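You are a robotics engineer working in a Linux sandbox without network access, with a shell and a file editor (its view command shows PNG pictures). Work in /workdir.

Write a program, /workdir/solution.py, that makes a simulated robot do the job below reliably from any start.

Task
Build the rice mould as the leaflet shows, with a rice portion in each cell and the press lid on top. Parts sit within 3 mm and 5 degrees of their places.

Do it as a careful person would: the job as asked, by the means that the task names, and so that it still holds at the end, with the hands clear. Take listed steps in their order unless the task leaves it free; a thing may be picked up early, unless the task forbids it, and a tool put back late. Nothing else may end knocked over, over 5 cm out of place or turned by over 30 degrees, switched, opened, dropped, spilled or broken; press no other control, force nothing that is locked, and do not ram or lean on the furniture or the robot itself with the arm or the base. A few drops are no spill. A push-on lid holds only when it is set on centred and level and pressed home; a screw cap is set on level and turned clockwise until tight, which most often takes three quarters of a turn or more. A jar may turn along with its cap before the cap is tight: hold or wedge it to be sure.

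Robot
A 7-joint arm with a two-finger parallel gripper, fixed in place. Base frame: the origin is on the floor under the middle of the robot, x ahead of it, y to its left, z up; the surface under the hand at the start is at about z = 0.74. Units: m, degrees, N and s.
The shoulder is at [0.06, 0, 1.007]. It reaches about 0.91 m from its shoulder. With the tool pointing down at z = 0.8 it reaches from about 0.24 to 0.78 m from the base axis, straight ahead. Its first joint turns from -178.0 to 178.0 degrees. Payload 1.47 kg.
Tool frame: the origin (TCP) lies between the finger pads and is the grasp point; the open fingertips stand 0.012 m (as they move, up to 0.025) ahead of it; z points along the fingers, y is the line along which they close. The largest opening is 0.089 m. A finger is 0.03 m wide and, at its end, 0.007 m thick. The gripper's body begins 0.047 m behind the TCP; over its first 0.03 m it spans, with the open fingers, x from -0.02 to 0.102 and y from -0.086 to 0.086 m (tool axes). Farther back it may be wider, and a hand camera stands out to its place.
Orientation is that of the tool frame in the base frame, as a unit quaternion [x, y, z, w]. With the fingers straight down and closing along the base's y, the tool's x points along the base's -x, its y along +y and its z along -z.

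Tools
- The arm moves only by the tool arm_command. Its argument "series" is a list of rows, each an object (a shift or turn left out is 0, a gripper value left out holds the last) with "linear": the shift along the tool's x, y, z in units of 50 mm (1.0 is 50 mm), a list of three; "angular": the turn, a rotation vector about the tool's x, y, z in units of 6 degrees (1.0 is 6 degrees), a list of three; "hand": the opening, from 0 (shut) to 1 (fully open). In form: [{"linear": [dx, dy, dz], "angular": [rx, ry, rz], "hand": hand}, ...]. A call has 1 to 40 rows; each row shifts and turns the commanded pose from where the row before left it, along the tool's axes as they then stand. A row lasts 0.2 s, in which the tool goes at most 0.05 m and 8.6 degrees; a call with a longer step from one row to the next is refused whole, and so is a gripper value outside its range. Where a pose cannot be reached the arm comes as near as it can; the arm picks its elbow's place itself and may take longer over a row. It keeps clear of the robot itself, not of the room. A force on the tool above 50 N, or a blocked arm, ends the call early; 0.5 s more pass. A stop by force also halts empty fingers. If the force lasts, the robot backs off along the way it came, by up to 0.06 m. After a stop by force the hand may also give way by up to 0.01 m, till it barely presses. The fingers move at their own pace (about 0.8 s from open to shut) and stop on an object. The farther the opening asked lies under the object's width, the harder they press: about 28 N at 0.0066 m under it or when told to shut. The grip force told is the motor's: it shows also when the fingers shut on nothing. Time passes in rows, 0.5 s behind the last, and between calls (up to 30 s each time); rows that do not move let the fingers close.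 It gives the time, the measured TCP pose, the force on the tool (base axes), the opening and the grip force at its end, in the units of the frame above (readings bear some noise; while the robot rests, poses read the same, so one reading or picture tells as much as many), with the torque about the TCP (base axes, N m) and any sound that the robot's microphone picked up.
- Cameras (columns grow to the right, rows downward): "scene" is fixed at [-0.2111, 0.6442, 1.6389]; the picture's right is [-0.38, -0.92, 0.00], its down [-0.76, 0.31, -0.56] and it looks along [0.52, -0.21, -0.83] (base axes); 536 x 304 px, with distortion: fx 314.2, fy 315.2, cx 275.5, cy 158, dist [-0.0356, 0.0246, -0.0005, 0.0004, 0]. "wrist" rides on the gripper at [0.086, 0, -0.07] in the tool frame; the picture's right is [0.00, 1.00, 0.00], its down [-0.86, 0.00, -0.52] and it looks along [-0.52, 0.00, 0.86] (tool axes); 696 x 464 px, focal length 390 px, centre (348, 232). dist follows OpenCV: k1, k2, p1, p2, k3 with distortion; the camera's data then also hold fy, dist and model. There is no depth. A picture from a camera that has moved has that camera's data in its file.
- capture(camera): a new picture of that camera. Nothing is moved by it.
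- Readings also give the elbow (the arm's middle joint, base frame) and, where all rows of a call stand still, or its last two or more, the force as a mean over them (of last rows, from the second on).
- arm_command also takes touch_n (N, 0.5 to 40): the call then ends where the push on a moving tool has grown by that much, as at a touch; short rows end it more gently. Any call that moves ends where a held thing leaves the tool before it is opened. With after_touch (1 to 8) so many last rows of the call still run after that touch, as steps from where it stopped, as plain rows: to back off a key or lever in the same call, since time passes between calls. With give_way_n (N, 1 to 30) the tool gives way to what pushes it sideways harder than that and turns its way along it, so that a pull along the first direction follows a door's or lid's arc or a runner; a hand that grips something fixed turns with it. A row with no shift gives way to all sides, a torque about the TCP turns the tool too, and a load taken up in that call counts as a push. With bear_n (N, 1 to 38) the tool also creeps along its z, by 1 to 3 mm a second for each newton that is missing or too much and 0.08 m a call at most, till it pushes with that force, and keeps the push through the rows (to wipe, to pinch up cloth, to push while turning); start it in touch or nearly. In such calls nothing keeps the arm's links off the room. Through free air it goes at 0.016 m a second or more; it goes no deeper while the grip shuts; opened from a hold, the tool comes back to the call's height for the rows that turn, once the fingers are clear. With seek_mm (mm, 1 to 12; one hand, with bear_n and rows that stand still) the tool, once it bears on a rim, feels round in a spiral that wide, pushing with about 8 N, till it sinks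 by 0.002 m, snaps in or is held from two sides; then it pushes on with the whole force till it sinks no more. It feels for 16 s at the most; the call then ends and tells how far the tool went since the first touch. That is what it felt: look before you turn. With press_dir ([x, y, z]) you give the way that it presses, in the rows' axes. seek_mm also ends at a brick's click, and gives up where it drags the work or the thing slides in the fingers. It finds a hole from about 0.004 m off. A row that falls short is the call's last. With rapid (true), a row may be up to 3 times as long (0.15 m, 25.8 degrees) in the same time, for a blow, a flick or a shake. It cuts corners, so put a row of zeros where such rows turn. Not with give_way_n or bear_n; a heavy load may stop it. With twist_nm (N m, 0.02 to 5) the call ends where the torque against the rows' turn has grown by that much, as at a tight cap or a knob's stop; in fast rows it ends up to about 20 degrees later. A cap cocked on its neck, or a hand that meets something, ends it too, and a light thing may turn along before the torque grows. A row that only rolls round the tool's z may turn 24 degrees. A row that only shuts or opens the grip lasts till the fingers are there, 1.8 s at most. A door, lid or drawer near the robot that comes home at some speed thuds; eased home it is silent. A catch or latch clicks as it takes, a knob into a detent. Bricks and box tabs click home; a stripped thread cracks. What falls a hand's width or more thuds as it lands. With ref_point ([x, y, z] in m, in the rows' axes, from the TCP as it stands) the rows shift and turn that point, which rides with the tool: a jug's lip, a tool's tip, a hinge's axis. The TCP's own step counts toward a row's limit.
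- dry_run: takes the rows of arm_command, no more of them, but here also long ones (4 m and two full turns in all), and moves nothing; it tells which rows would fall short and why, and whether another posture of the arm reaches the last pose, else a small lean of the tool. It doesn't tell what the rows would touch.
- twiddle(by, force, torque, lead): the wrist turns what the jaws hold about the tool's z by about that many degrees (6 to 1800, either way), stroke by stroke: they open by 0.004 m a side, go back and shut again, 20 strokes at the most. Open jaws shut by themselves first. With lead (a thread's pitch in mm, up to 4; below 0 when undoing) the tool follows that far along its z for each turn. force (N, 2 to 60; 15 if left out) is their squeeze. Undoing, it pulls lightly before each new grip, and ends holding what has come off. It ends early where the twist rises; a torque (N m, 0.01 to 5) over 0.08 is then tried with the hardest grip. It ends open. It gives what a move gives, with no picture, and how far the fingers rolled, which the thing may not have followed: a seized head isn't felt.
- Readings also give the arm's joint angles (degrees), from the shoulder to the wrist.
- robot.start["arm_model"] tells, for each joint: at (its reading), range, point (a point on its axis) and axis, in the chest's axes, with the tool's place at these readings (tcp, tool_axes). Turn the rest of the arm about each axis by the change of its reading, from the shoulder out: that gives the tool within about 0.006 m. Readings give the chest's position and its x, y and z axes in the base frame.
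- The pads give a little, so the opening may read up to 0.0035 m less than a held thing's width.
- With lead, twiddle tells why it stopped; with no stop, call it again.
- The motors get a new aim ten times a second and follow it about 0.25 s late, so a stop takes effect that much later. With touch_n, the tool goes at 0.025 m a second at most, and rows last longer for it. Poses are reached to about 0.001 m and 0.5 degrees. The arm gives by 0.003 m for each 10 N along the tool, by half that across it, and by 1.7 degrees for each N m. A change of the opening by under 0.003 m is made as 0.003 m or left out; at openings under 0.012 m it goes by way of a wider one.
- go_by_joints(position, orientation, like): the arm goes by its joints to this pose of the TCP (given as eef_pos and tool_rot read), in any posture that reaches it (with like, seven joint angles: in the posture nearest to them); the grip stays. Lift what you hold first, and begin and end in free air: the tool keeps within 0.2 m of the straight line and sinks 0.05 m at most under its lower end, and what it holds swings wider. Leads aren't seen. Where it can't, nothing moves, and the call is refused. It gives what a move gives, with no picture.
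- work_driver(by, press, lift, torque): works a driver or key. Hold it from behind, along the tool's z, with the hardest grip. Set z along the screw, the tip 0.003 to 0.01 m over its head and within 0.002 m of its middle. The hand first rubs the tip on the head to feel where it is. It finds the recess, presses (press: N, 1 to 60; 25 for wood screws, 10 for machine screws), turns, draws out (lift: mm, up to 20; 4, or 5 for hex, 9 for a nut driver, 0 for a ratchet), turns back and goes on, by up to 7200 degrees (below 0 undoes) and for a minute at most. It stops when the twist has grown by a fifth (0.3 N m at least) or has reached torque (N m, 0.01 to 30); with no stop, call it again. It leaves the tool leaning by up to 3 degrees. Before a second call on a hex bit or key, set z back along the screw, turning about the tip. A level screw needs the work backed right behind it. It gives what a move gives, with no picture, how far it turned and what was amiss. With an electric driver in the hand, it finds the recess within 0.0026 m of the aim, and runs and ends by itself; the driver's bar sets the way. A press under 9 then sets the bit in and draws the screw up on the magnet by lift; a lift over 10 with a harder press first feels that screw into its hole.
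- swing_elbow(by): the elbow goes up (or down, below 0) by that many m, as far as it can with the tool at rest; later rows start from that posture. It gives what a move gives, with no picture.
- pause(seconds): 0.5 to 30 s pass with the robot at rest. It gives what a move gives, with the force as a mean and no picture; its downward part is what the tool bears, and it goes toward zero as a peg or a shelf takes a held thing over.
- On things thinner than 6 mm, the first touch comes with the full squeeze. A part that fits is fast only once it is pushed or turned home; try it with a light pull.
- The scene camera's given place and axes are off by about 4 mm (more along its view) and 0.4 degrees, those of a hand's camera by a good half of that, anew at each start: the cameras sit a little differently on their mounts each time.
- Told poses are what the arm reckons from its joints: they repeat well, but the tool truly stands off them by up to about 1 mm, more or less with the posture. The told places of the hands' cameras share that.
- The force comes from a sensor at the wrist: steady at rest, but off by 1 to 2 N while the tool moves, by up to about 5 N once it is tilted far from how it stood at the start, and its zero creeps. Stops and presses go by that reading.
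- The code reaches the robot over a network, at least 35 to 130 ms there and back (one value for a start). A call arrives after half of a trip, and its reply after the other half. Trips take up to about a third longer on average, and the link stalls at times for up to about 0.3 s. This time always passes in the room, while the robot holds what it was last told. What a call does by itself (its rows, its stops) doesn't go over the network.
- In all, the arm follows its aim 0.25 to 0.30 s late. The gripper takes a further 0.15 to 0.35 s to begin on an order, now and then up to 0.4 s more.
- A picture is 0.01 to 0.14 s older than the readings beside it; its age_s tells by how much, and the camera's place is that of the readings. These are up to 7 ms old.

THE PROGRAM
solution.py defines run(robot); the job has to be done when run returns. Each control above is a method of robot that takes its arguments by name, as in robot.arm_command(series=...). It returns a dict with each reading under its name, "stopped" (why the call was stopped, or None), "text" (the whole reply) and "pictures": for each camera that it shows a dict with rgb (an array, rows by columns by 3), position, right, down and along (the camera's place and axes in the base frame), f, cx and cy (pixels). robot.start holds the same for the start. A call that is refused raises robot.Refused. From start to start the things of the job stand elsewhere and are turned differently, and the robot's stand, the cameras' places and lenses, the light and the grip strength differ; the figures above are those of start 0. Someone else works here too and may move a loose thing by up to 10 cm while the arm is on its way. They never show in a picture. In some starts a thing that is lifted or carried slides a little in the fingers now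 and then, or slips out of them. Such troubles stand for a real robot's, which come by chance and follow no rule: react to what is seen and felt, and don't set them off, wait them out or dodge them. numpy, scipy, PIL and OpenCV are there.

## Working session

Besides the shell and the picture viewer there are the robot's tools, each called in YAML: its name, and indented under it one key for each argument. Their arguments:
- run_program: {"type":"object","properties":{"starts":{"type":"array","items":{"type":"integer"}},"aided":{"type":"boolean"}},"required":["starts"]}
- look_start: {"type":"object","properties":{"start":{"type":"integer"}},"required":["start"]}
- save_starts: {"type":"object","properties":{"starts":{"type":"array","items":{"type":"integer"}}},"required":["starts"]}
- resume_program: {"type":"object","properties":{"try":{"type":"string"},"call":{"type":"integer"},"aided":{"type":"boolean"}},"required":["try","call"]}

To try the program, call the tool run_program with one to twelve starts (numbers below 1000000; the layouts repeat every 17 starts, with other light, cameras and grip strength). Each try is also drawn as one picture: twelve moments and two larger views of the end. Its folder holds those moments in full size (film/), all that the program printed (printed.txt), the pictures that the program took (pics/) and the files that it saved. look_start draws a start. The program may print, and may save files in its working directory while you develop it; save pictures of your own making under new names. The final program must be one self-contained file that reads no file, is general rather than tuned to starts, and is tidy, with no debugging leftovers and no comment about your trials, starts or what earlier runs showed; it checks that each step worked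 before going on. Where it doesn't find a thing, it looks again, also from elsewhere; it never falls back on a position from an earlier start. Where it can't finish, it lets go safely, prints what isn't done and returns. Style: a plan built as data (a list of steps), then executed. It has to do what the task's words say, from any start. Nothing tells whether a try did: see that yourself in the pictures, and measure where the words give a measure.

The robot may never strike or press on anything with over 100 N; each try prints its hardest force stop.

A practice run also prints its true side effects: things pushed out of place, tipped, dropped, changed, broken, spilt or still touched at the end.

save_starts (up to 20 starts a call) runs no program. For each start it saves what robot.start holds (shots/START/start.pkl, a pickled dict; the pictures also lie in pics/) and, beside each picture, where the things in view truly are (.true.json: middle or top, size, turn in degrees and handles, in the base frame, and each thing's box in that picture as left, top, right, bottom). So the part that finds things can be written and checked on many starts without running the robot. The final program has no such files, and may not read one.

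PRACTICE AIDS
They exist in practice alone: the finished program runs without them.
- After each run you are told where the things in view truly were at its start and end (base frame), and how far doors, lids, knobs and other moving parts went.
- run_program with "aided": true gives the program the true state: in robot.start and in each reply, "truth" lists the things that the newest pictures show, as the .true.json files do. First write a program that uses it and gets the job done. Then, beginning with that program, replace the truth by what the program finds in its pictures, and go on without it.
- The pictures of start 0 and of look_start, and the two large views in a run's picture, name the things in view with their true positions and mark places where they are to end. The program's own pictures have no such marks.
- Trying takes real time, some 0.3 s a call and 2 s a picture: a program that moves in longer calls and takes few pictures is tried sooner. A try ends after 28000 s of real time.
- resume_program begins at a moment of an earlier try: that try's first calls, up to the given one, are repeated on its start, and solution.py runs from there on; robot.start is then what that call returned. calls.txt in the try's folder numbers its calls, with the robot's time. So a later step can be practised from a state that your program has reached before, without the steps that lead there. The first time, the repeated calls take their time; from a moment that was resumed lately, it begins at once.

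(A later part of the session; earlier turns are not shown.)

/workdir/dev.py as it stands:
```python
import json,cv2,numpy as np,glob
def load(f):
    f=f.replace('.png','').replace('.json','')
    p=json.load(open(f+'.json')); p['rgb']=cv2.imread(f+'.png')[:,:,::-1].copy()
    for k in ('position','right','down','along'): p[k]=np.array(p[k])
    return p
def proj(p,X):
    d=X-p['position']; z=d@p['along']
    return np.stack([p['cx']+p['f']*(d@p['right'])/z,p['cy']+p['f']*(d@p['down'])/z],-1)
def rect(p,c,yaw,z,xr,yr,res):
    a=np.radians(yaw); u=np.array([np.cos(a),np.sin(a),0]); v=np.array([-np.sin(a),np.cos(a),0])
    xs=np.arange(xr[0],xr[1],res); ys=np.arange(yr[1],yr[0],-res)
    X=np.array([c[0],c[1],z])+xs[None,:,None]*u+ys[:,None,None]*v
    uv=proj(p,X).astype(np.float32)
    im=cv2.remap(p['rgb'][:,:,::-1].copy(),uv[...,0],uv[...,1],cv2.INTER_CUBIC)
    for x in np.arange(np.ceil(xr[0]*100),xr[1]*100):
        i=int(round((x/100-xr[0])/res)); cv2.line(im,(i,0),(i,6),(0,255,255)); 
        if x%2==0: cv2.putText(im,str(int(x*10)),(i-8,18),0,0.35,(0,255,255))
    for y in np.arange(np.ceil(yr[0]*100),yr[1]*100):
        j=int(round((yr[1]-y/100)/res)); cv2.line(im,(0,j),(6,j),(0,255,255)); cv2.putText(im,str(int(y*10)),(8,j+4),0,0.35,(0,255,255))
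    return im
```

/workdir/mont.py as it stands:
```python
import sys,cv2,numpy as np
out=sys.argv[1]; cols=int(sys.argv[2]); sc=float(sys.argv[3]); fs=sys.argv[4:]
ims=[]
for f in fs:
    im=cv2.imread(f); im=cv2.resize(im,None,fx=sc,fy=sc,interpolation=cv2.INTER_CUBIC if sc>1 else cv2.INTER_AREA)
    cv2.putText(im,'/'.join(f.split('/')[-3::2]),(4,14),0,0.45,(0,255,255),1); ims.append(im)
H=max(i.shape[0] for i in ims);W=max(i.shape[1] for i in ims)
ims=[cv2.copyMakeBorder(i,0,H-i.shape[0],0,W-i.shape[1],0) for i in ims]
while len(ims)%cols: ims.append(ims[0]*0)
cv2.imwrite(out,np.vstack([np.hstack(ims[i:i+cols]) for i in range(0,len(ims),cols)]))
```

```bash
cd /workdir; R=runs/005_start8; sed -e 's/stopped in row \([0-9]*\): the force on the tool changed.*tool got/TOUCH\1/' $R/printed.txt | grep -vE '^(go \[ 0.392 -0.055  0.8[03]? *\]|chest|elbow|joint a)' | cut -c1-200 | head -96;  P=($(ls $R/pics/*wrist.png)); echo ${#P[@]};  python3 mont.py v/a.png 3 0.76 ${P[4]} ${P[6]} ${P[@]:8}
```

```text
joints 4.9 [0.3917, -0.0548, 0.8602] [0.843, 0.537, -0.001, 0.001] None [0.2, 0.3, 0.1] 0.0887 0.1
x.2 5.6 [0.3919, -0.0548, 0.8603] [0.844, 0.537, -0.001, 0.001] None [0.3, 0.5, 0.2] 0.0887 0.1
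x.2 6.4 [0.3919, -0.0549, 0.8602] [0.844, 0.537, -0.001, 0.001] None [0.2, 0.4, 0.1] 0.0887 0.0
x.2 7.2 [0.3919, -0.0549, 0.8603] [0.844, 0.537, -0.001, 0.001] None [0.3, 0.2, 0.0] 0.0887 0.0
x.2 8.0 [0.3919, -0.0549, 0.8603] [0.844, 0.537, -0.001, 0.001] None [0.4, 0.3, 0.0] 0.0887 0.1
x.2 8.8 [0.3928, -0.0535, 0.8605] [0.844, 0.537, -0.001, 0.001] None [0.3, 0.0, 0.3] 0.0887 0.1
x.2 9.6 [0.3928, -0.0536, 0.8604] [0.844, 0.537, -0.001, 0.001] None [0.2, 0.1, 0.0] 0.0887 0.1
y-.2 10.3 [0.3928, -0.0536, 0.8604] [0.844, 0.537, -0.001, 0.001] None [0.4, 0.0, 0.2] 0.0887 0.0
y-.2 11.1 [0.3928, -0.0536, 0.8604] [0.844, 0.537, -0.001, 0.001] None [0.4, 0.0, 0.2] 0.0887 0.0
y-.2 11.9 [0.3918, -0.0541, 0.8602] [0.844, 0.537, -0.001, 0.001] None [-0.1, 0.3, 0.1] 0.0887 0.0
y-.2 12.7 [0.3918, -0.054, 0.8602] [0.844, 0.537, -0.001, 0.001] None [0.0, 0.2, 0.4] 0.0887 0.0
y-.2 13.5 [0.3918, -0.054, 0.8602] [0.844, 0.537, -0.001, 0.001] None [-0.1, 0.2, 0.4] 0.0887 0.1
y-.2 14.3 [0.3914, -0.0531, 0.8602] [0.844, 0.537, -0.001, 0.001] None [-0.2, 0.5, 0.1] 0.0887 0.2
hand 1.000 15.1 [0.3914, -0.0532, 0.8602] [0.844, 0.537, -0.001, 0.001] None [-0.2, 0.4, 0.2] 0.0887 0.1
go [ 0.392 -0.055  0.77 ] 22.3 [0.392, -0.0552, 0.7782] [0.976, -0.216, 0.002, 0.0] TOUCH14 [-0.4, 0.4, 0.7] 0.0887 0.1
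   rest 23.3 [0.392, -0.0552, 0.7783] [0.976, -0.216, 0.002, -0.001] None [-0.3, 0.6, 0.6] 0.0887 0.1
t: 23.3
eef_pos: [0.392, -0.0552, 0.7783]
tool_rot: [0.976, -0.216, 0.002, -0.001]
wrist_force: [-0.3, 0.6, 0.6]
mean force: [-0.46, 0.41, 0.63]
ft_torque: [-0.06, -0.02, -0.01]
grip_width: 0.0887
grasp_force: 0.1
   rest 27.3 [0.3919, -0.055, 0.8297] [0.843, 0.538, 0.001, 0.0] None [-0.2, 0.5, -0.4] 0.0887 0.0
hand 0.600 28.8 [0.3919, -0.055, 0.8297] [0.843, 0.538, 0.001, 0.0] None [-0.2, 0.6, -0.3] 0.0527 0.1
go [ 0.392 -0.055  0.77 ] 31.9 [0.3922, -0.0549, 0.7879] [0.843, 0.538, -0.002, -0.001] TOUCH9 [-0.2, 0.3, 0.5] 0.0527 0.5
   rest 32.9 [0.3922, -0.0549, 0.788] [0.843, 0.538, -0.002, 0.0] None [-0.1, 0.5, 0.4] 0.0527 0.4
   rest 34.8 [0.3918, -0.0553, 0.83] [0.843, 0.538, 0.001, 0.0] None [-0.2, -0.1, 0.2] 0.0527 0.2
hand 0.370 36.0 [0.3918, -0.0553, 0.83] [0.843, 0.538, 0.001, 0.0] None [0.1, 0.1, 0.1] 0.0329 0.0
go [ 0.392 -0.055  0.77 ] 38.8 [0.3924, -0.0552, 0.7907] [0.845, 0.534, 0.0, 0.0] TOUCH7 [0.0, -0.2, 0.5] 0.0329 0.1
   rest 39.8 [0.3925, -0.0552, 0.7907] [0.845, 0.534, 0.001, 0.0] None [-0.1, -0.2, 0.2] 0.0329 0.1
   rest 41.6 [0.3916, -0.0548, 0.83] [0.843, 0.538, 0.001, 0.0] None [0.0, 0.0, -0.2] 0.0329 0.1
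hand 0.150 42.9 [0.3916, -0.0548, 0.83] [0.843, 0.538, 0.001, 0.0] None [0.1, 0.0, -0.2] 0.0127 0.0
go [ 0.392 -0.055  0.77 ] 45.6 [0.3924, -0.0552, 0.7911] [0.843, 0.538, -0.002, 0.0] TOUCH7 [-0.3, -0.1, 0.6] 0.0127 0.0
   rest 46.6 [0.3924, -0.0552, 0.7911] [0.843, 0.538, -0.002, 0.0] None [-0.1, 0.3, 0.4] 0.0127 0.1
   rest 48.4 [0.391, -0.0546, 0.8298] [0.843, 0.538, 0.001, 0.0] None [0.2, 0.4, 0.1] 0.0127 0.1
hand 0.050 49.7 [0.391, -0.0546, 0.8299] [0.843, 0.538, 0.001, 0.0] None [0.2, 0.3, -0.1] 0.004 0.0
go [ 0.392 -0.055  0.77 ] 52.6 [0.3924, -0.0552, 0.7907] [0.844, 0.537, 0.001, 0.0] TOUCH7 [-0.1, 0.6, 0.0] 0.004 0.1
   rest 53.7 [0.3923, -0.0552, 0.7907] [0.844, 0.537, 0.001, 0.0] None [0.0, 0.6, -0.4] 0.004 0.0
   rest 55.6 [0.3918, -0.0547, 0.8298] [0.844, 0.536, 0.0, 0.001] None [0.1, 0.4, 0.0] 0.004 0.1
hand 0.000 56.7 [0.3918, -0.0547, 0.8298] [0.844, 0.536, 0.0, 0.001] None [0.0, 0.3, 0.0] 0.0 21.1
go [ 0.392 -0.055  0.77 ] 59.5 [0.3927, -0.0555, 0.7902] [0.844, 0.536, 0.0, 0.001] TOUCH8 [-0.7, 0.2, 0.2] 0.0 21.1
   rest 60.6 [0.3927, -0.0555, 0.7902] [0.844, 0.536, 0.0, 0.001] None [-0.2, 0.5, -0.4] 0.0 20.5
   rest 62.4 [0.3916, -0.055, 0.8298] [0.842, 0.539, 0.001, -0.002] None [-0.2, 0.0, -0.5] 0.0 21.2
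go [ 0.4645 -0.0888  0.827 ] 63.6 [0.4651, -0.0889, 0.8267] [0.844, 0.536, -0.001, 0.0] None [-0.5, 0.1, -0.3] 0.0 20.9
go [ 0.4645 -0.0888  0.777 ] 64.6 [0.4639, -0.0892, 0.7773] [0.844, 0.536, -0.001, 0.0] None [-0.6, 0.3, -0.4] 0.0 20.6
go [ 0.4373 -0.0761  0.777 ] 67.7 [0.4515, -0.083, 0.7787] [0.842, 0.539, 0.002, 0.003] TOUCH13 [-0.1, 0.1, 0.1] 0.0 20.8
t: 67.7
eef_pos: [0.4515, -0.083, 0.7787]
tool_rot: [0.842, 0.539, 0.002, 0.003]
wrist_force: [-0.1, 0.1, 0.1]
ft_torque: [-0.03, -0.01, -0.01]
grip_width: 0.0
grasp_force: 20.8
joints allow a turn about the tool's z of: [260.0, -100.0]
TOUCH13
go [ 0.4645 -0.0888  0.777 ] 68.5 [0.4644, -0.0885, 0.7747] [0.842, 0.539, -0.002, -0.003] None [-0.1, 0.2, -0.3] 0.0 20.8
go [ 0.4645 -0.0888  0.877 ] 69.6 [0.4635, -0.0891, 0.8773] [0.845, 0.535, 0.001, 0.0] None [-0.2, 0.0, -0.8] 0.0 21.0
   rest 70.7 [0.4642, -0.0891, 0.8775] [0.845, 0.535, 0.0, -0.001] None [-0.2, 0.6, -0.6] 0.0 21.0
[([0.389, -0.053, 0.753], 65.0, 0, [0.304, 0.12, 0.026])]
hand 0.600 72.1 [0.4641, -0.0891, 0.8774] [0.845, 0.535, 0.0, -0.001] None [-0.3, 0.3, -0.3] 0.0533 0.0
joints 74.0 [0.4151, -0.3087, 0.8801] [0.993, -0.115, 0.0, 0.002] None [0.2, 0.1, 0.1] 0.0533 0.1
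go [ 0.415 -0.308  0.775] 75.2 [0.4149, -0.307, 0.7753] [0.993, -0.114, -0.001, -0.002] None [-0.3, 0.3, 0.3] 0.0536 0.1
hand 0.472 76.4 [0.4146, -0.3067, 0.7749] [0.994, -0.111, 0.0, -0.002] None [-0.1, 0.4, 0.0] 0.0425 0.1
hand 0.439 77.7 [0.4147, -0.3067, 0.7749] [0.994, -0.111, 0.0, -0.002] None [-0.3, 0.3, 0.0] 0.0391 0.0
hand 0.405 79.0 [0.4146, -0.3067, 0.7749] [0.994, -0.111, 0.0, -0.002] None [-0.2, 0.5, 0.0] 0.0363 0.1
hand 0.371 80.3 [0.4146, -0.3068, 0.7749] [0.994, -0.111, 0.0, -0.002] None [-0.4, 0.2, 0.2] 0.0335 0.1
hand 0.337 81.8 [0.4146, -0.3068, 0.775] [0.994, -0.111, 0.0, -0.002] None [-0.5, 0.2, 0.3] 0.0319 5.1
go [ 0.415 -0.308  0.85 ] 82.8 [0.4152, -0.3078, 0.8503] [0.994, -0.111, -0.001, -0.001] None [-0.3, 0.6, -0.7] 0.0319 5.4
   rest 83.9 [0.4155, -0.3082, 0.8503] [0.994, -0.111, 0.0, -0.002] None [0.1, 0.2, -0.1] 0.0319 4.5
[([0.416, -0.308, 0.836], -103.0, 0, [0.033, 0.051, 0.033]), ([0.399, -0.377, 0.76], -103.0, 0, [0.033, 0.051, 0.033]), ([0.382, -0.445, 0.76], -103.0, 0, [0.033, 0.051, 0.033]), ([0.486, -0.362, 0.76
go [ 0.415 -0.308  0.776] 84.9 [0.415, -0.3079, 0.776] [0.993, -0.116, -0.001, 0.001] None [-0.3, -0.1, -0.8] 0.0319 5.1
hand 0.600 86.3 [0.4148, -0.3083, 0.7755] [0.993, -0.116, -0.001, 0.001] None [-0.1, 0.3, 0.0] 0.0533 0.1
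go [ 0.415 -0.308  0.88 ] 87.5 [0.414, -0.3074, 0.8798] [0.994, -0.111, 0.0, 0.002] None [-0.5, 0.4, -0.7] 0.0533 0.0
hand 0.220 88.9 [0.4145, -0.3077, 0.8802] [0.994, -0.112, 0.001, 0.002] None [-0.2, 0.4, -0.2] 0.0192 0.2
joints 91.0 [0.4417, 0.1462, 0.8802] [1.0, 0.016, -0.002, 0.0] None [-0.2, -0.1, 0.0] 0.0192 0.0
go [0.442 0.146 0.792] 92.0 [0.4427, 0.1462, 0.792] [1.0, 0.019, -0.001, -0.001] None [0.2, 0.8, -0.1] 0.0192 0.0
   rest 93.0 [0.4423, 0.1461, 0.7918] [1.0, 0.019, 0.001, -0.002] None [-0.3, 0.4, 0.4] 0.0192 0.1
hand 0.000 94.3 [0.4423, 0.1461, 0.7917] [1.0, 0.019, 0.001, -0.002] None [-0.2, 0.5, 0.3] 0.004 24.0
   rest 95.3 [0.4423, 0.1461, 0.7917] [1.0, 0.019, 0.001, -0.002] None [-0.3, 0.5, 0.2] 0.004 23.5
go [0.442 0.146 0.86 ] 96.5 [0.4421, 0.146, 0.8603] [1.0, 0.019, 0.003, 0.003] None [-0.2, 0.0, -0.1] 0.004 24.3
   rest 97.5 [0.442, 0.1459, 0.8602] [1.0, 0.019, 0.003, 0.003] None [-0.3, 0.4, -0.2] 0.004 23.4
[([0.435, 0.326, 0.772], -88.0, 0, [0.004, 0.066, 0.04]), ([0.437, 0.29, 0.772], -88.0, 0, [0.004, 0.066, 0.04]), ([0.438, 0.254, 0.772], -88.0, 0, [0.004, 0.066, 0.04]), ([0.439, 0.218, 0.772], -88.0
go [0.442 0.146 0.792] 100.9 [0.4415, 0.1455, 0.7921] [1.0, 0.015, 0.0, -0.001] None [0.1, 0.7, -0.2] 0.004 23.5
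hand 0.220 102.1 [0.4413, 0.1468, 0.7921] [1.0, 0.015, 0.0, -0.001] None [0.2, 0.1, -0.2] 0.0201 0.0
go [0.442 0.146 0.88 ] 103.1 [0.4426, 0.1457, 0.8793] [1.0, 0.019, -0.002, -0.001] None [0.0, 0.3, -0.5] 0.0201 0.0
hand 0.330 104.3 [0.4424, 0.1457, 0.8795] [1.0, 0.019, -0.002, -0.001] None [0.1, 0.4, -0.4] 0.0288 0.2
joints 106.6 [0.5824, 0.2752, 0.8798] [0.708, 0.706, -0.001, 0.001] None [-0.1, 0.1, -0.1] 0.0288 0.1
go [0.582 0.275 0.782] 107.8 [0.5816, 0.275, 0.7822] [0.705, 0.709, -0.001, 0.0] None [0.5, 0.2, -0.2] 0.0288 0.2
   rest 108.8 [0.5815, 0.275, 0.7826] [0.705, 0.709, -0.001, 0.001] None [0.2, 0.4, 0.2] 0.0288 0.0
hand 0.000 110.4 [0.5815, 0.275, 0.7825] [0.706, 0.708, -0.001, 0.0] None [-0.1, 0.4, 0.2] 0.0121 26.3
   rest 111.4 [0.5815, 0.275, 0.7825] [0.706, 0.708, -0.001, 0.0] None [-0.3, 0.5, -0.1] 0.0121 26.0
go [0.582 0.275 0.88 ] 112.8 [0.5818, 0.2745, 0.8798] [0.708, 0.706, 0.002, -0.003] None [-0.2, 0.4, -1.3] 0.0121 26.2
   rest 113.9 [0.5818, 0.2746, 0.8798] [0.708, 0.706, 0.002, -0.003] None [-0.1, 0.1, -1.5] 0.0121 25.6
[([0.625, 0.248, 0.765], -93.0, 0, [0.26, 0.012, 0.05]), ([0.582, 0.274, 0.862], 90.0, 1, [0.26, 0.012, 0.05])]
17
```

View /workdir/v/a.png

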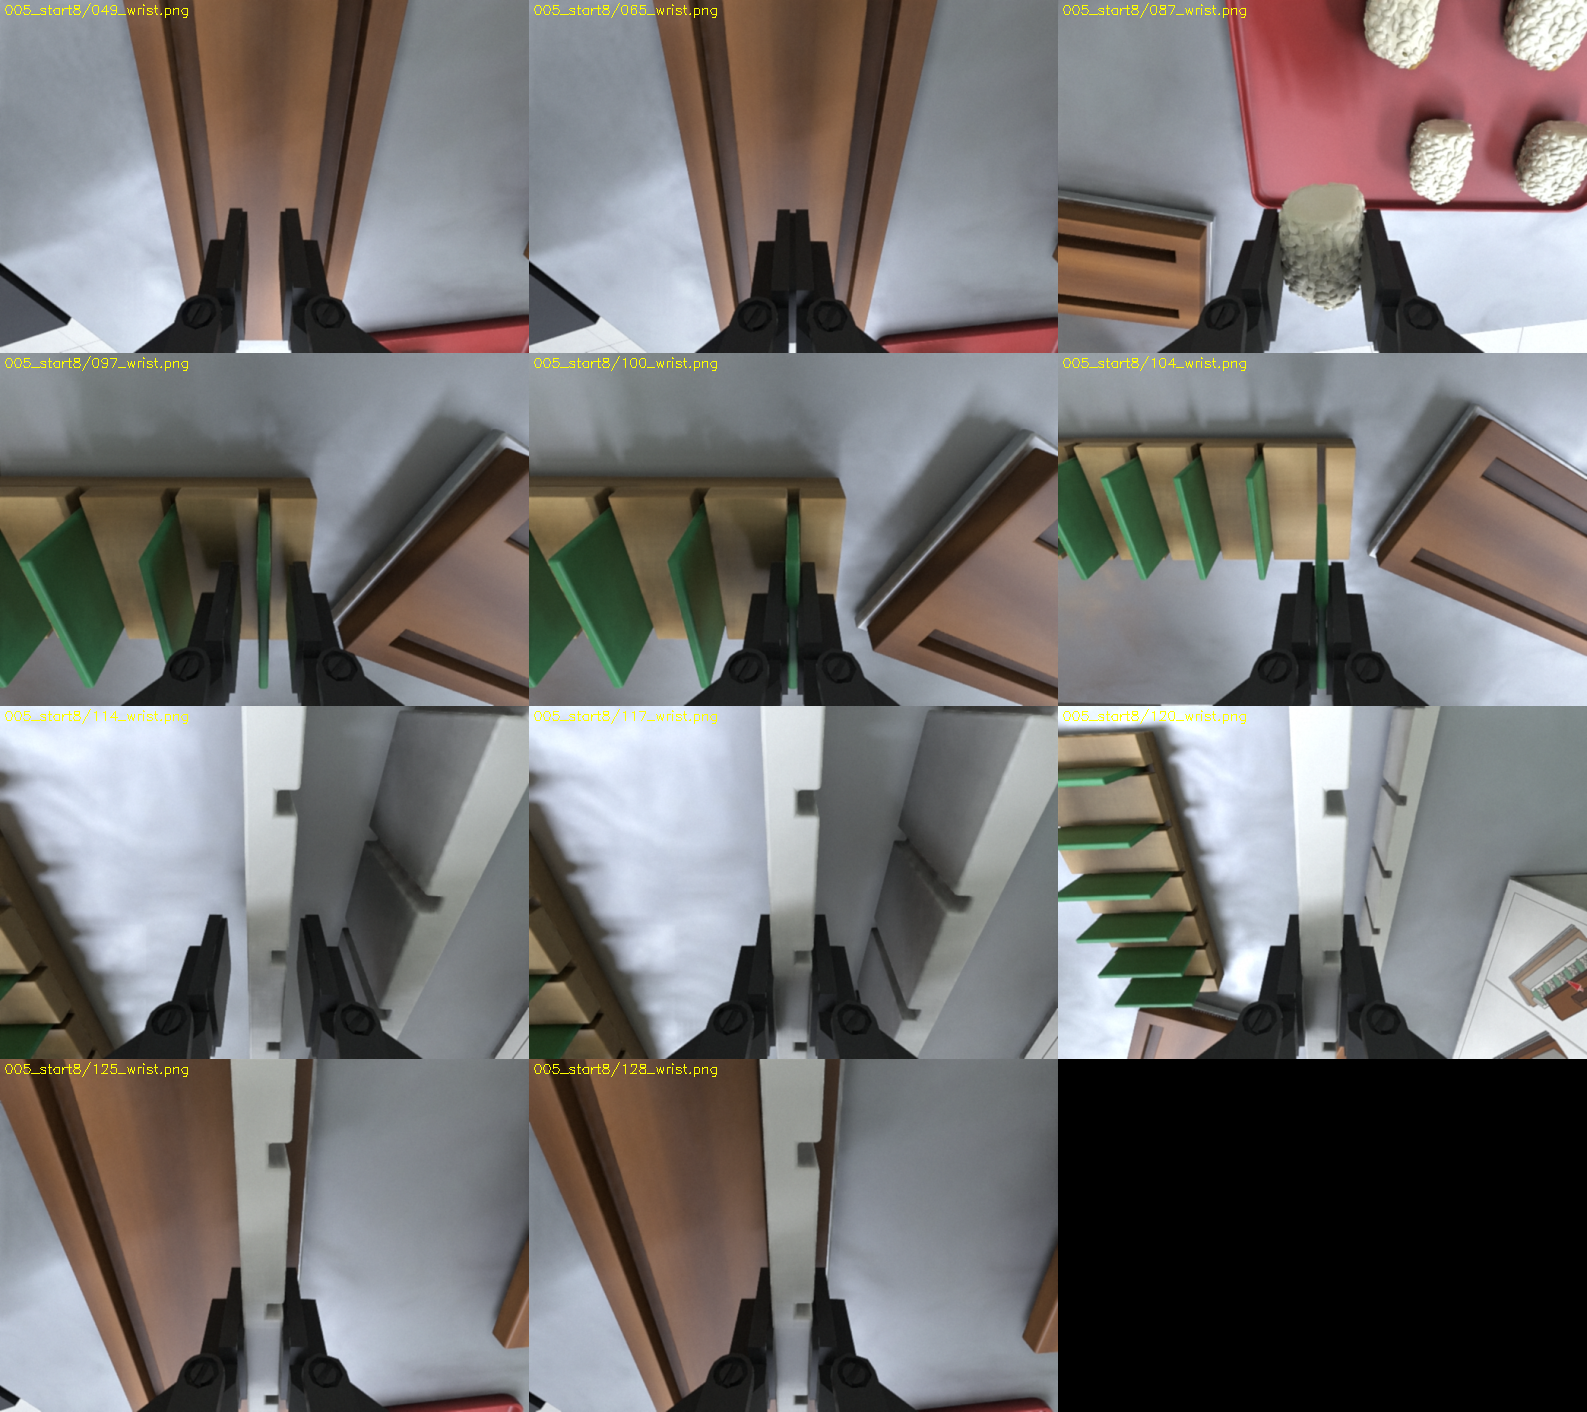

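```bash
cd /workdir; cat > t_col.py <<'EOF'
from dev import *
def wb(rgb):
    x=rgb[::4,::4].reshape(-1,3).astype(float)+1
    s=(x.max(1)-x.min(1))/x.max(1); m=(s<0.25)&(x.min(1)>50)&(x.max(1)<245)
    return np.median(x[m]/x[m].mean(1,keepdims=True),0), np.median(x[m].mean(1))
for i in range(17):
    p=load(f'shots/{i}/pics/000_wrist'); th=json.load(open(f'shots/{i}/pics/000_wrist.true.json'))['things']
    g,l=wb(p['rgb']); im=cv2.GaussianBlur(p['rgb'].astype(np.float32),(0,0),0.7)/g
    out={}
    for t in th:
        a=np.radians(t['yaw']); u=np.array([np.cos(a),np.sin(a),0]); v=np.array([-np.sin(a),np.cos(a),0]); c=np.array(t['centre'][:2]+[t['foot_top_z'][1]])
        n=t['name']
        if n=='mould base': X=[c+u*x+v*y for x in np.linspace(-.12,.12,9) for y in (-.015,0,.015)]
        elif n=='slotted wall': X=[c+u*x for x in np.linspace(-.092,.092,5)]
        elif n=='divider': X=[c+v*x-[0,0,.015] for x in (-.02,0,.02)]; 
        elif n=='rice portion': X=[c+v*x-[0,0,.01] for x in (-.01,0,.01)]
        elif n=='red tray': X=[c+u*x+v*y for x in (-.11,.11) for y in (-.06,0,.06)]
        elif n=='divider rack': X=[c+u*x+v*y for x in (-.036,0,.036) for y in (-.038,.038)]
        else: continue
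        uv=proj(p,np.array(X))
        for q in uv:
            if 0<=q[0]<695 and 0<=q[1]<463 and not (q[1]>290 and (q[0]<220 or q[0]>480)): out.setdefault(n,[]).append(im[int(q[1]),int(q[0])])
    s=f'{i} wb {g.round(2)} l {l:.0f} |'
    for n,v in out.items():
        v=np.median(v,0); s+=f' {n[:4]+n[-1]} {v.mean()/l:.2f} rg{np.log(v[0]/v[1]):+.2f} gb{np.log(v[1]/v[2]):+.2f} |'
    print(s)
for f in glob.glob('shots/*/pics/*.true.json'):
    for t in json.load(open(f))['things']:
        if 'leaf' in t['name']: print(f,t)
EOF
python3 t_col.py | cut -c1-220
```

```text
0 wb [1.01 1.   0.98] l 144 | moule 0.54 rg+0.37 gb+0.38 | ricen 1.65 rg-0.00 gb+0.09 | red y 0.59 rg+0.90 gb+0.03 |
1 wb [1.02 1.   0.97] l 132 | ricen 1.53 rg+0.05 gb+0.11 | red y 0.56 rg+0.97 gb+0.02 |
2 wb [0.96 1.   1.04] l 123 | moule 0.67 rg+0.41 gb+0.43 | ricen 1.47 rg+0.06 gb+0.12 | red y 0.58 rg+1.04 gb+0.04 |
3 wb [1.05 1.   0.95] l 141 | moule 0.67 rg+0.40 gb+0.45 | ricen 1.48 rg+0.04 gb+0.10 | red y 0.54 rg+0.99 gb+0.03 |
4 wb [0.96 0.99 1.04] l 129 | moule 0.74 rg+0.38 gb+0.37 | slotl 1.67 rg+0.03 gb+0.03 | divir 0.35 rg-0.41 gb+0.50 | divik 0.76 rg+0.09 gb+0.40 |
5 wb [1.   1.01 0.99] l 126 | moule 0.79 rg+0.40 gb+0.38 | slotl 1.71 rg+0.02 gb+0.01 | divir 0.39 rg-0.51 gb+0.54 | ricen 1.56 rg+0.05 gb+0.10 | divik 0.78 rg+0.09 gb+0.33 |
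6 wb [1.02 1.   0.98] l 132 | moule 0.70 rg+0.43 gb+0.40 | ricen 1.48 rg+0.05 gb+0.12 | red y 0.57 rg+0.99 gb+0.06 |
7 wb [0.99 1.01 0.99] l 126 | moule 0.75 rg+0.40 gb+0.41 | slotl 1.65 rg+0.02 gb+0.02 | divir 0.39 rg-0.52 gb+0.51 | divik 0.71 rg+0.14 gb+0.31 |
8 wb [0.95 1.01 1.04] l 137 | moule 0.67 rg+0.41 gb+0.38 | ricen 1.78 rg+0.05 gb+0.09 | red y 0.69 rg+0.94 gb+0.00 |
9 wb [1.02 1.01 0.97] l 139 | moule 0.71 rg+0.40 gb+0.44 | ricen 1.51 rg+0.03 gb+0.10 |
10 wb [0.96 0.98 1.05] l 125 | moule 0.80 rg+0.41 gb+0.34 | slotl 1.63 rg+0.03 gb+0.03 | divir 0.58 rg-0.33 gb+0.43 | divik 0.98 rg+0.21 gb+0.34 |
11 wb [1.02 1.   0.97] l 114 | moule 0.76 rg+0.38 gb+0.40 | slotl 1.51 rg+0.03 gb+0.03 | divir 0.54 rg-0.51 gb+0.53 | divik 0.70 rg+0.25 gb+0.42 |
12 wb [1.07 0.99 0.93] l 144 | moule 0.74 rg+0.41 gb+0.39 | slotl 1.65 rg-0.02 gb+0.00 | divir 0.46 rg-0.38 gb+0.51 | ricen 1.36 rg+0.04 gb+0.11 | divik 0.84 rg+0.11 gb+0.18 |
13 wb [1.01 0.99 0.99] l 117 | moule 0.66 rg+0.39 gb+0.45 | divir 0.41 rg-0.48 gb+0.55 | ricen 1.50 rg+0.04 gb+0.10 | divik 0.84 rg+0.15 gb+0.16 |
14 wb [0.99 1.   1.  ] l 125 | moule 0.70 rg+0.39 gb+0.36 | slotl 1.59 rg+0.02 gb+0.02 | divir 0.38 rg-0.28 gb+0.58 | divik 0.78 rg+0.18 gb+0.28 |
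15 wb [0.99 1.   1.  ] l 131 | moule 0.69 rg+0.41 gb+0.39 | slotl 1.70 rg+0.02 gb+0.01 | divir 0.53 rg-0.65 gb+0.53 | ricen 1.81 rg+0.03 gb+0.06 | red y 0.70 rg+0.98 gb+0.01 |
16 wb [0.99 1.   1.01] l 120 | moule 0.62 rg+0.42 gb+0.39 | ricen 1.50 rg+0.05 gb+0.12 | red y 0.54 rg+1.04 gb+0.04 |
```

save_starts:
  starts: [17,26,43]

```text
shots/17: start.pkl, pics/000_scene.true.json, pics/000_wrist.true.json
shots/26: start.pkl, pics/000_scene.true.json, pics/000_wrist.true.json
shots/43: start.pkl, pics/000_scene.true.json, pics/000_wrist.true.json
```

```bash
cd /workdir; python3 -c "
import json,pickle
for i in (0,17,9,26,43):
    d=pickle.load(open(f'shots/{i}/start.pkl','rb'))
    print(i,d['eef_pos'],d['pictures']['scene']['position'],d['pictures']['wrist']['f'],[(t['name'][:4],t['centre'][:2],t['yaw']) for t in json.load(open(f'shots/{i}/pics/000_scene.true.json'))['things'] if t['name'][:4] in ('moul','slot','pres')])
"
python3 -c "
from dev import *
from scipy.optimize import least_squares
# leaflet corners in run 004 (pictures 99,106), triangulated
P='runs/004_start8/pics/%03d_wrist'
for k in (99,103,106):
    p=load(P%k); print(k,p['position'])
ims=[cv2.imread(P%k+'.png') for k in (99,106)]
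cv2.imwrite('v/a.png',np.hstack(ims))
"
```

```text
0 [0.4601, 0.2155, 1.0217] [-0.2111  0.6442  1.6389] 389.6 [('moul', [0.353, 0.315], -56.0), ('slot', [0.33, 0.713], -55.0), ('slot', [0.261, 0.631], 149.0), ('pres', [0.536, 0.483], 118.0)]
17 [0.0623, 0.4727, 1.0827] [ 0.5804 -0.448   1.4708] 389.6 [('moul', [0.353, 0.315], -56.0), ('slot', [0.33, 0.713], -55.0), ('slot', [0.261, 0.631], 149.0), ('pres', [0.536, 0.483], 118.0)]
9 [0.2995, -0.2464, 1.0771] [ 0.5876 -0.6854  1.6121] 389.6 [('moul', [0.671, -0.049], -100.0), ('slot', [0.893, 0.226], -88.0), ('slot', [0.811, 0.294], 68.0), ('pres', [0.86, -0.074], -95.0)]
26 [0.3995, 0.3542, 1.0535] [ 0.2863 -0.6138  1.5895] 389.6 [('moul', [0.671, -0.049], -100.0), ('slot', [0.893, 0.226], -88.0), ('slot', [0.811, 0.294], 68.0), ('pres', [0.86, -0.074], -95.0)]
43 [0.4611, 0.0438, 1.0272] [ 0.3631 -0.5127  1.7001] 389.6 [('moul', [0.671, -0.049], -100.0), ('slot', [0.893, 0.226], -88.0), ('slot', [0.811, 0.294], 68.0), ('pres', [0.86, -0.074], -95.0)]
99 [0.5157 0.0148 1.0536]
103 [ 0.513  -0.086   1.0428]
106 [0.5129 0.1141 1.0422]
```

View /workdir/v/a.png

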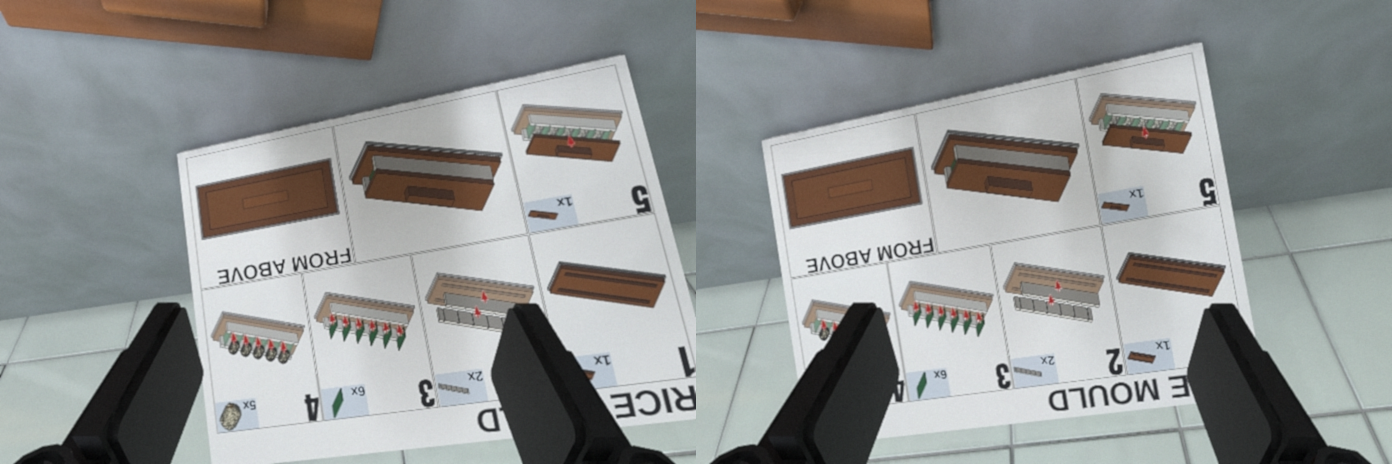

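```bash
cd /workdir; python3 -c "
from dev import *
P='runs/004_start8/pics/%03d_wrist'
def ray(k,u,v):
    p=load(P%k); d=p['along']+p['right']*(u-348)/p['f']+p['down']*(v-232)/p['f']; return p['position'],d/np.linalg.norm(d)
def hit(r,z): return r[0]+r[1]*(z-r[0][2])/r[1][2]
A=hit(ray(99,177,153),.741);B=hit(ray(99,626,55),.741);print(A,B,np.linalg.norm(A-B),hit(ray(106,66,140),.741),hit(ray(106,506,42),.741))
u=(B-A)/np.linalg.norm(B-A)
for r,o in ((ray(106,566,411),B),(ray(103,314,423),A)):
    t=((o-r[0])@u)/(r[1]@u); X=r[0]+t*r[1]; print(X,X-o,np.linalg.norm(X-o))
r1=ray(106,566,411);r2=ray(103,314,423)
t=np.linalg.lstsq(np.c_[r1[1],-r2[1]],(B-A)+r2[0]-r1[0],rcond=None)[0]; X=r1[0]+t[0]*r1[1]; print(X,X-B,np.linalg.norm(X-B))
# top-down view of every layout from the scene camera
ims=[]
for i in range(17):
    p=load(f'shots/{i}/pics/000_scene'); ims.append(rect(p,(0.6,0.1),-90,0.745,(-.75,.7),(-.45,.6),0.0037))
ims+= [ims[0]*0]*3
cv2.imwrite('v/a.png',np.vstack([np.hstack(ims[4*r:4*r+4]) for r in range(5)]))
"
```

```text
[ 0.75362531 -0.18037395  0.741     ] [0.73636458 0.24632092 0.741     ] 0.4270438424253651 [ 0.75419227 -0.18142593  0.741     ] [0.73584184 0.24324839 0.741     ]
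[0.92239325 0.25384618 1.01381558] [0.18602868 0.00752526 0.27281558] 0.3302902356956006
[ 0.9054328  -0.17423301  1.00370526] [0.15180749 0.00614094 0.26270526] 0.3034753305199878
[0.90558542 0.24811024 1.01498063] [0.16922085 0.00178932 0.27398063] 0.3220314953049558
```

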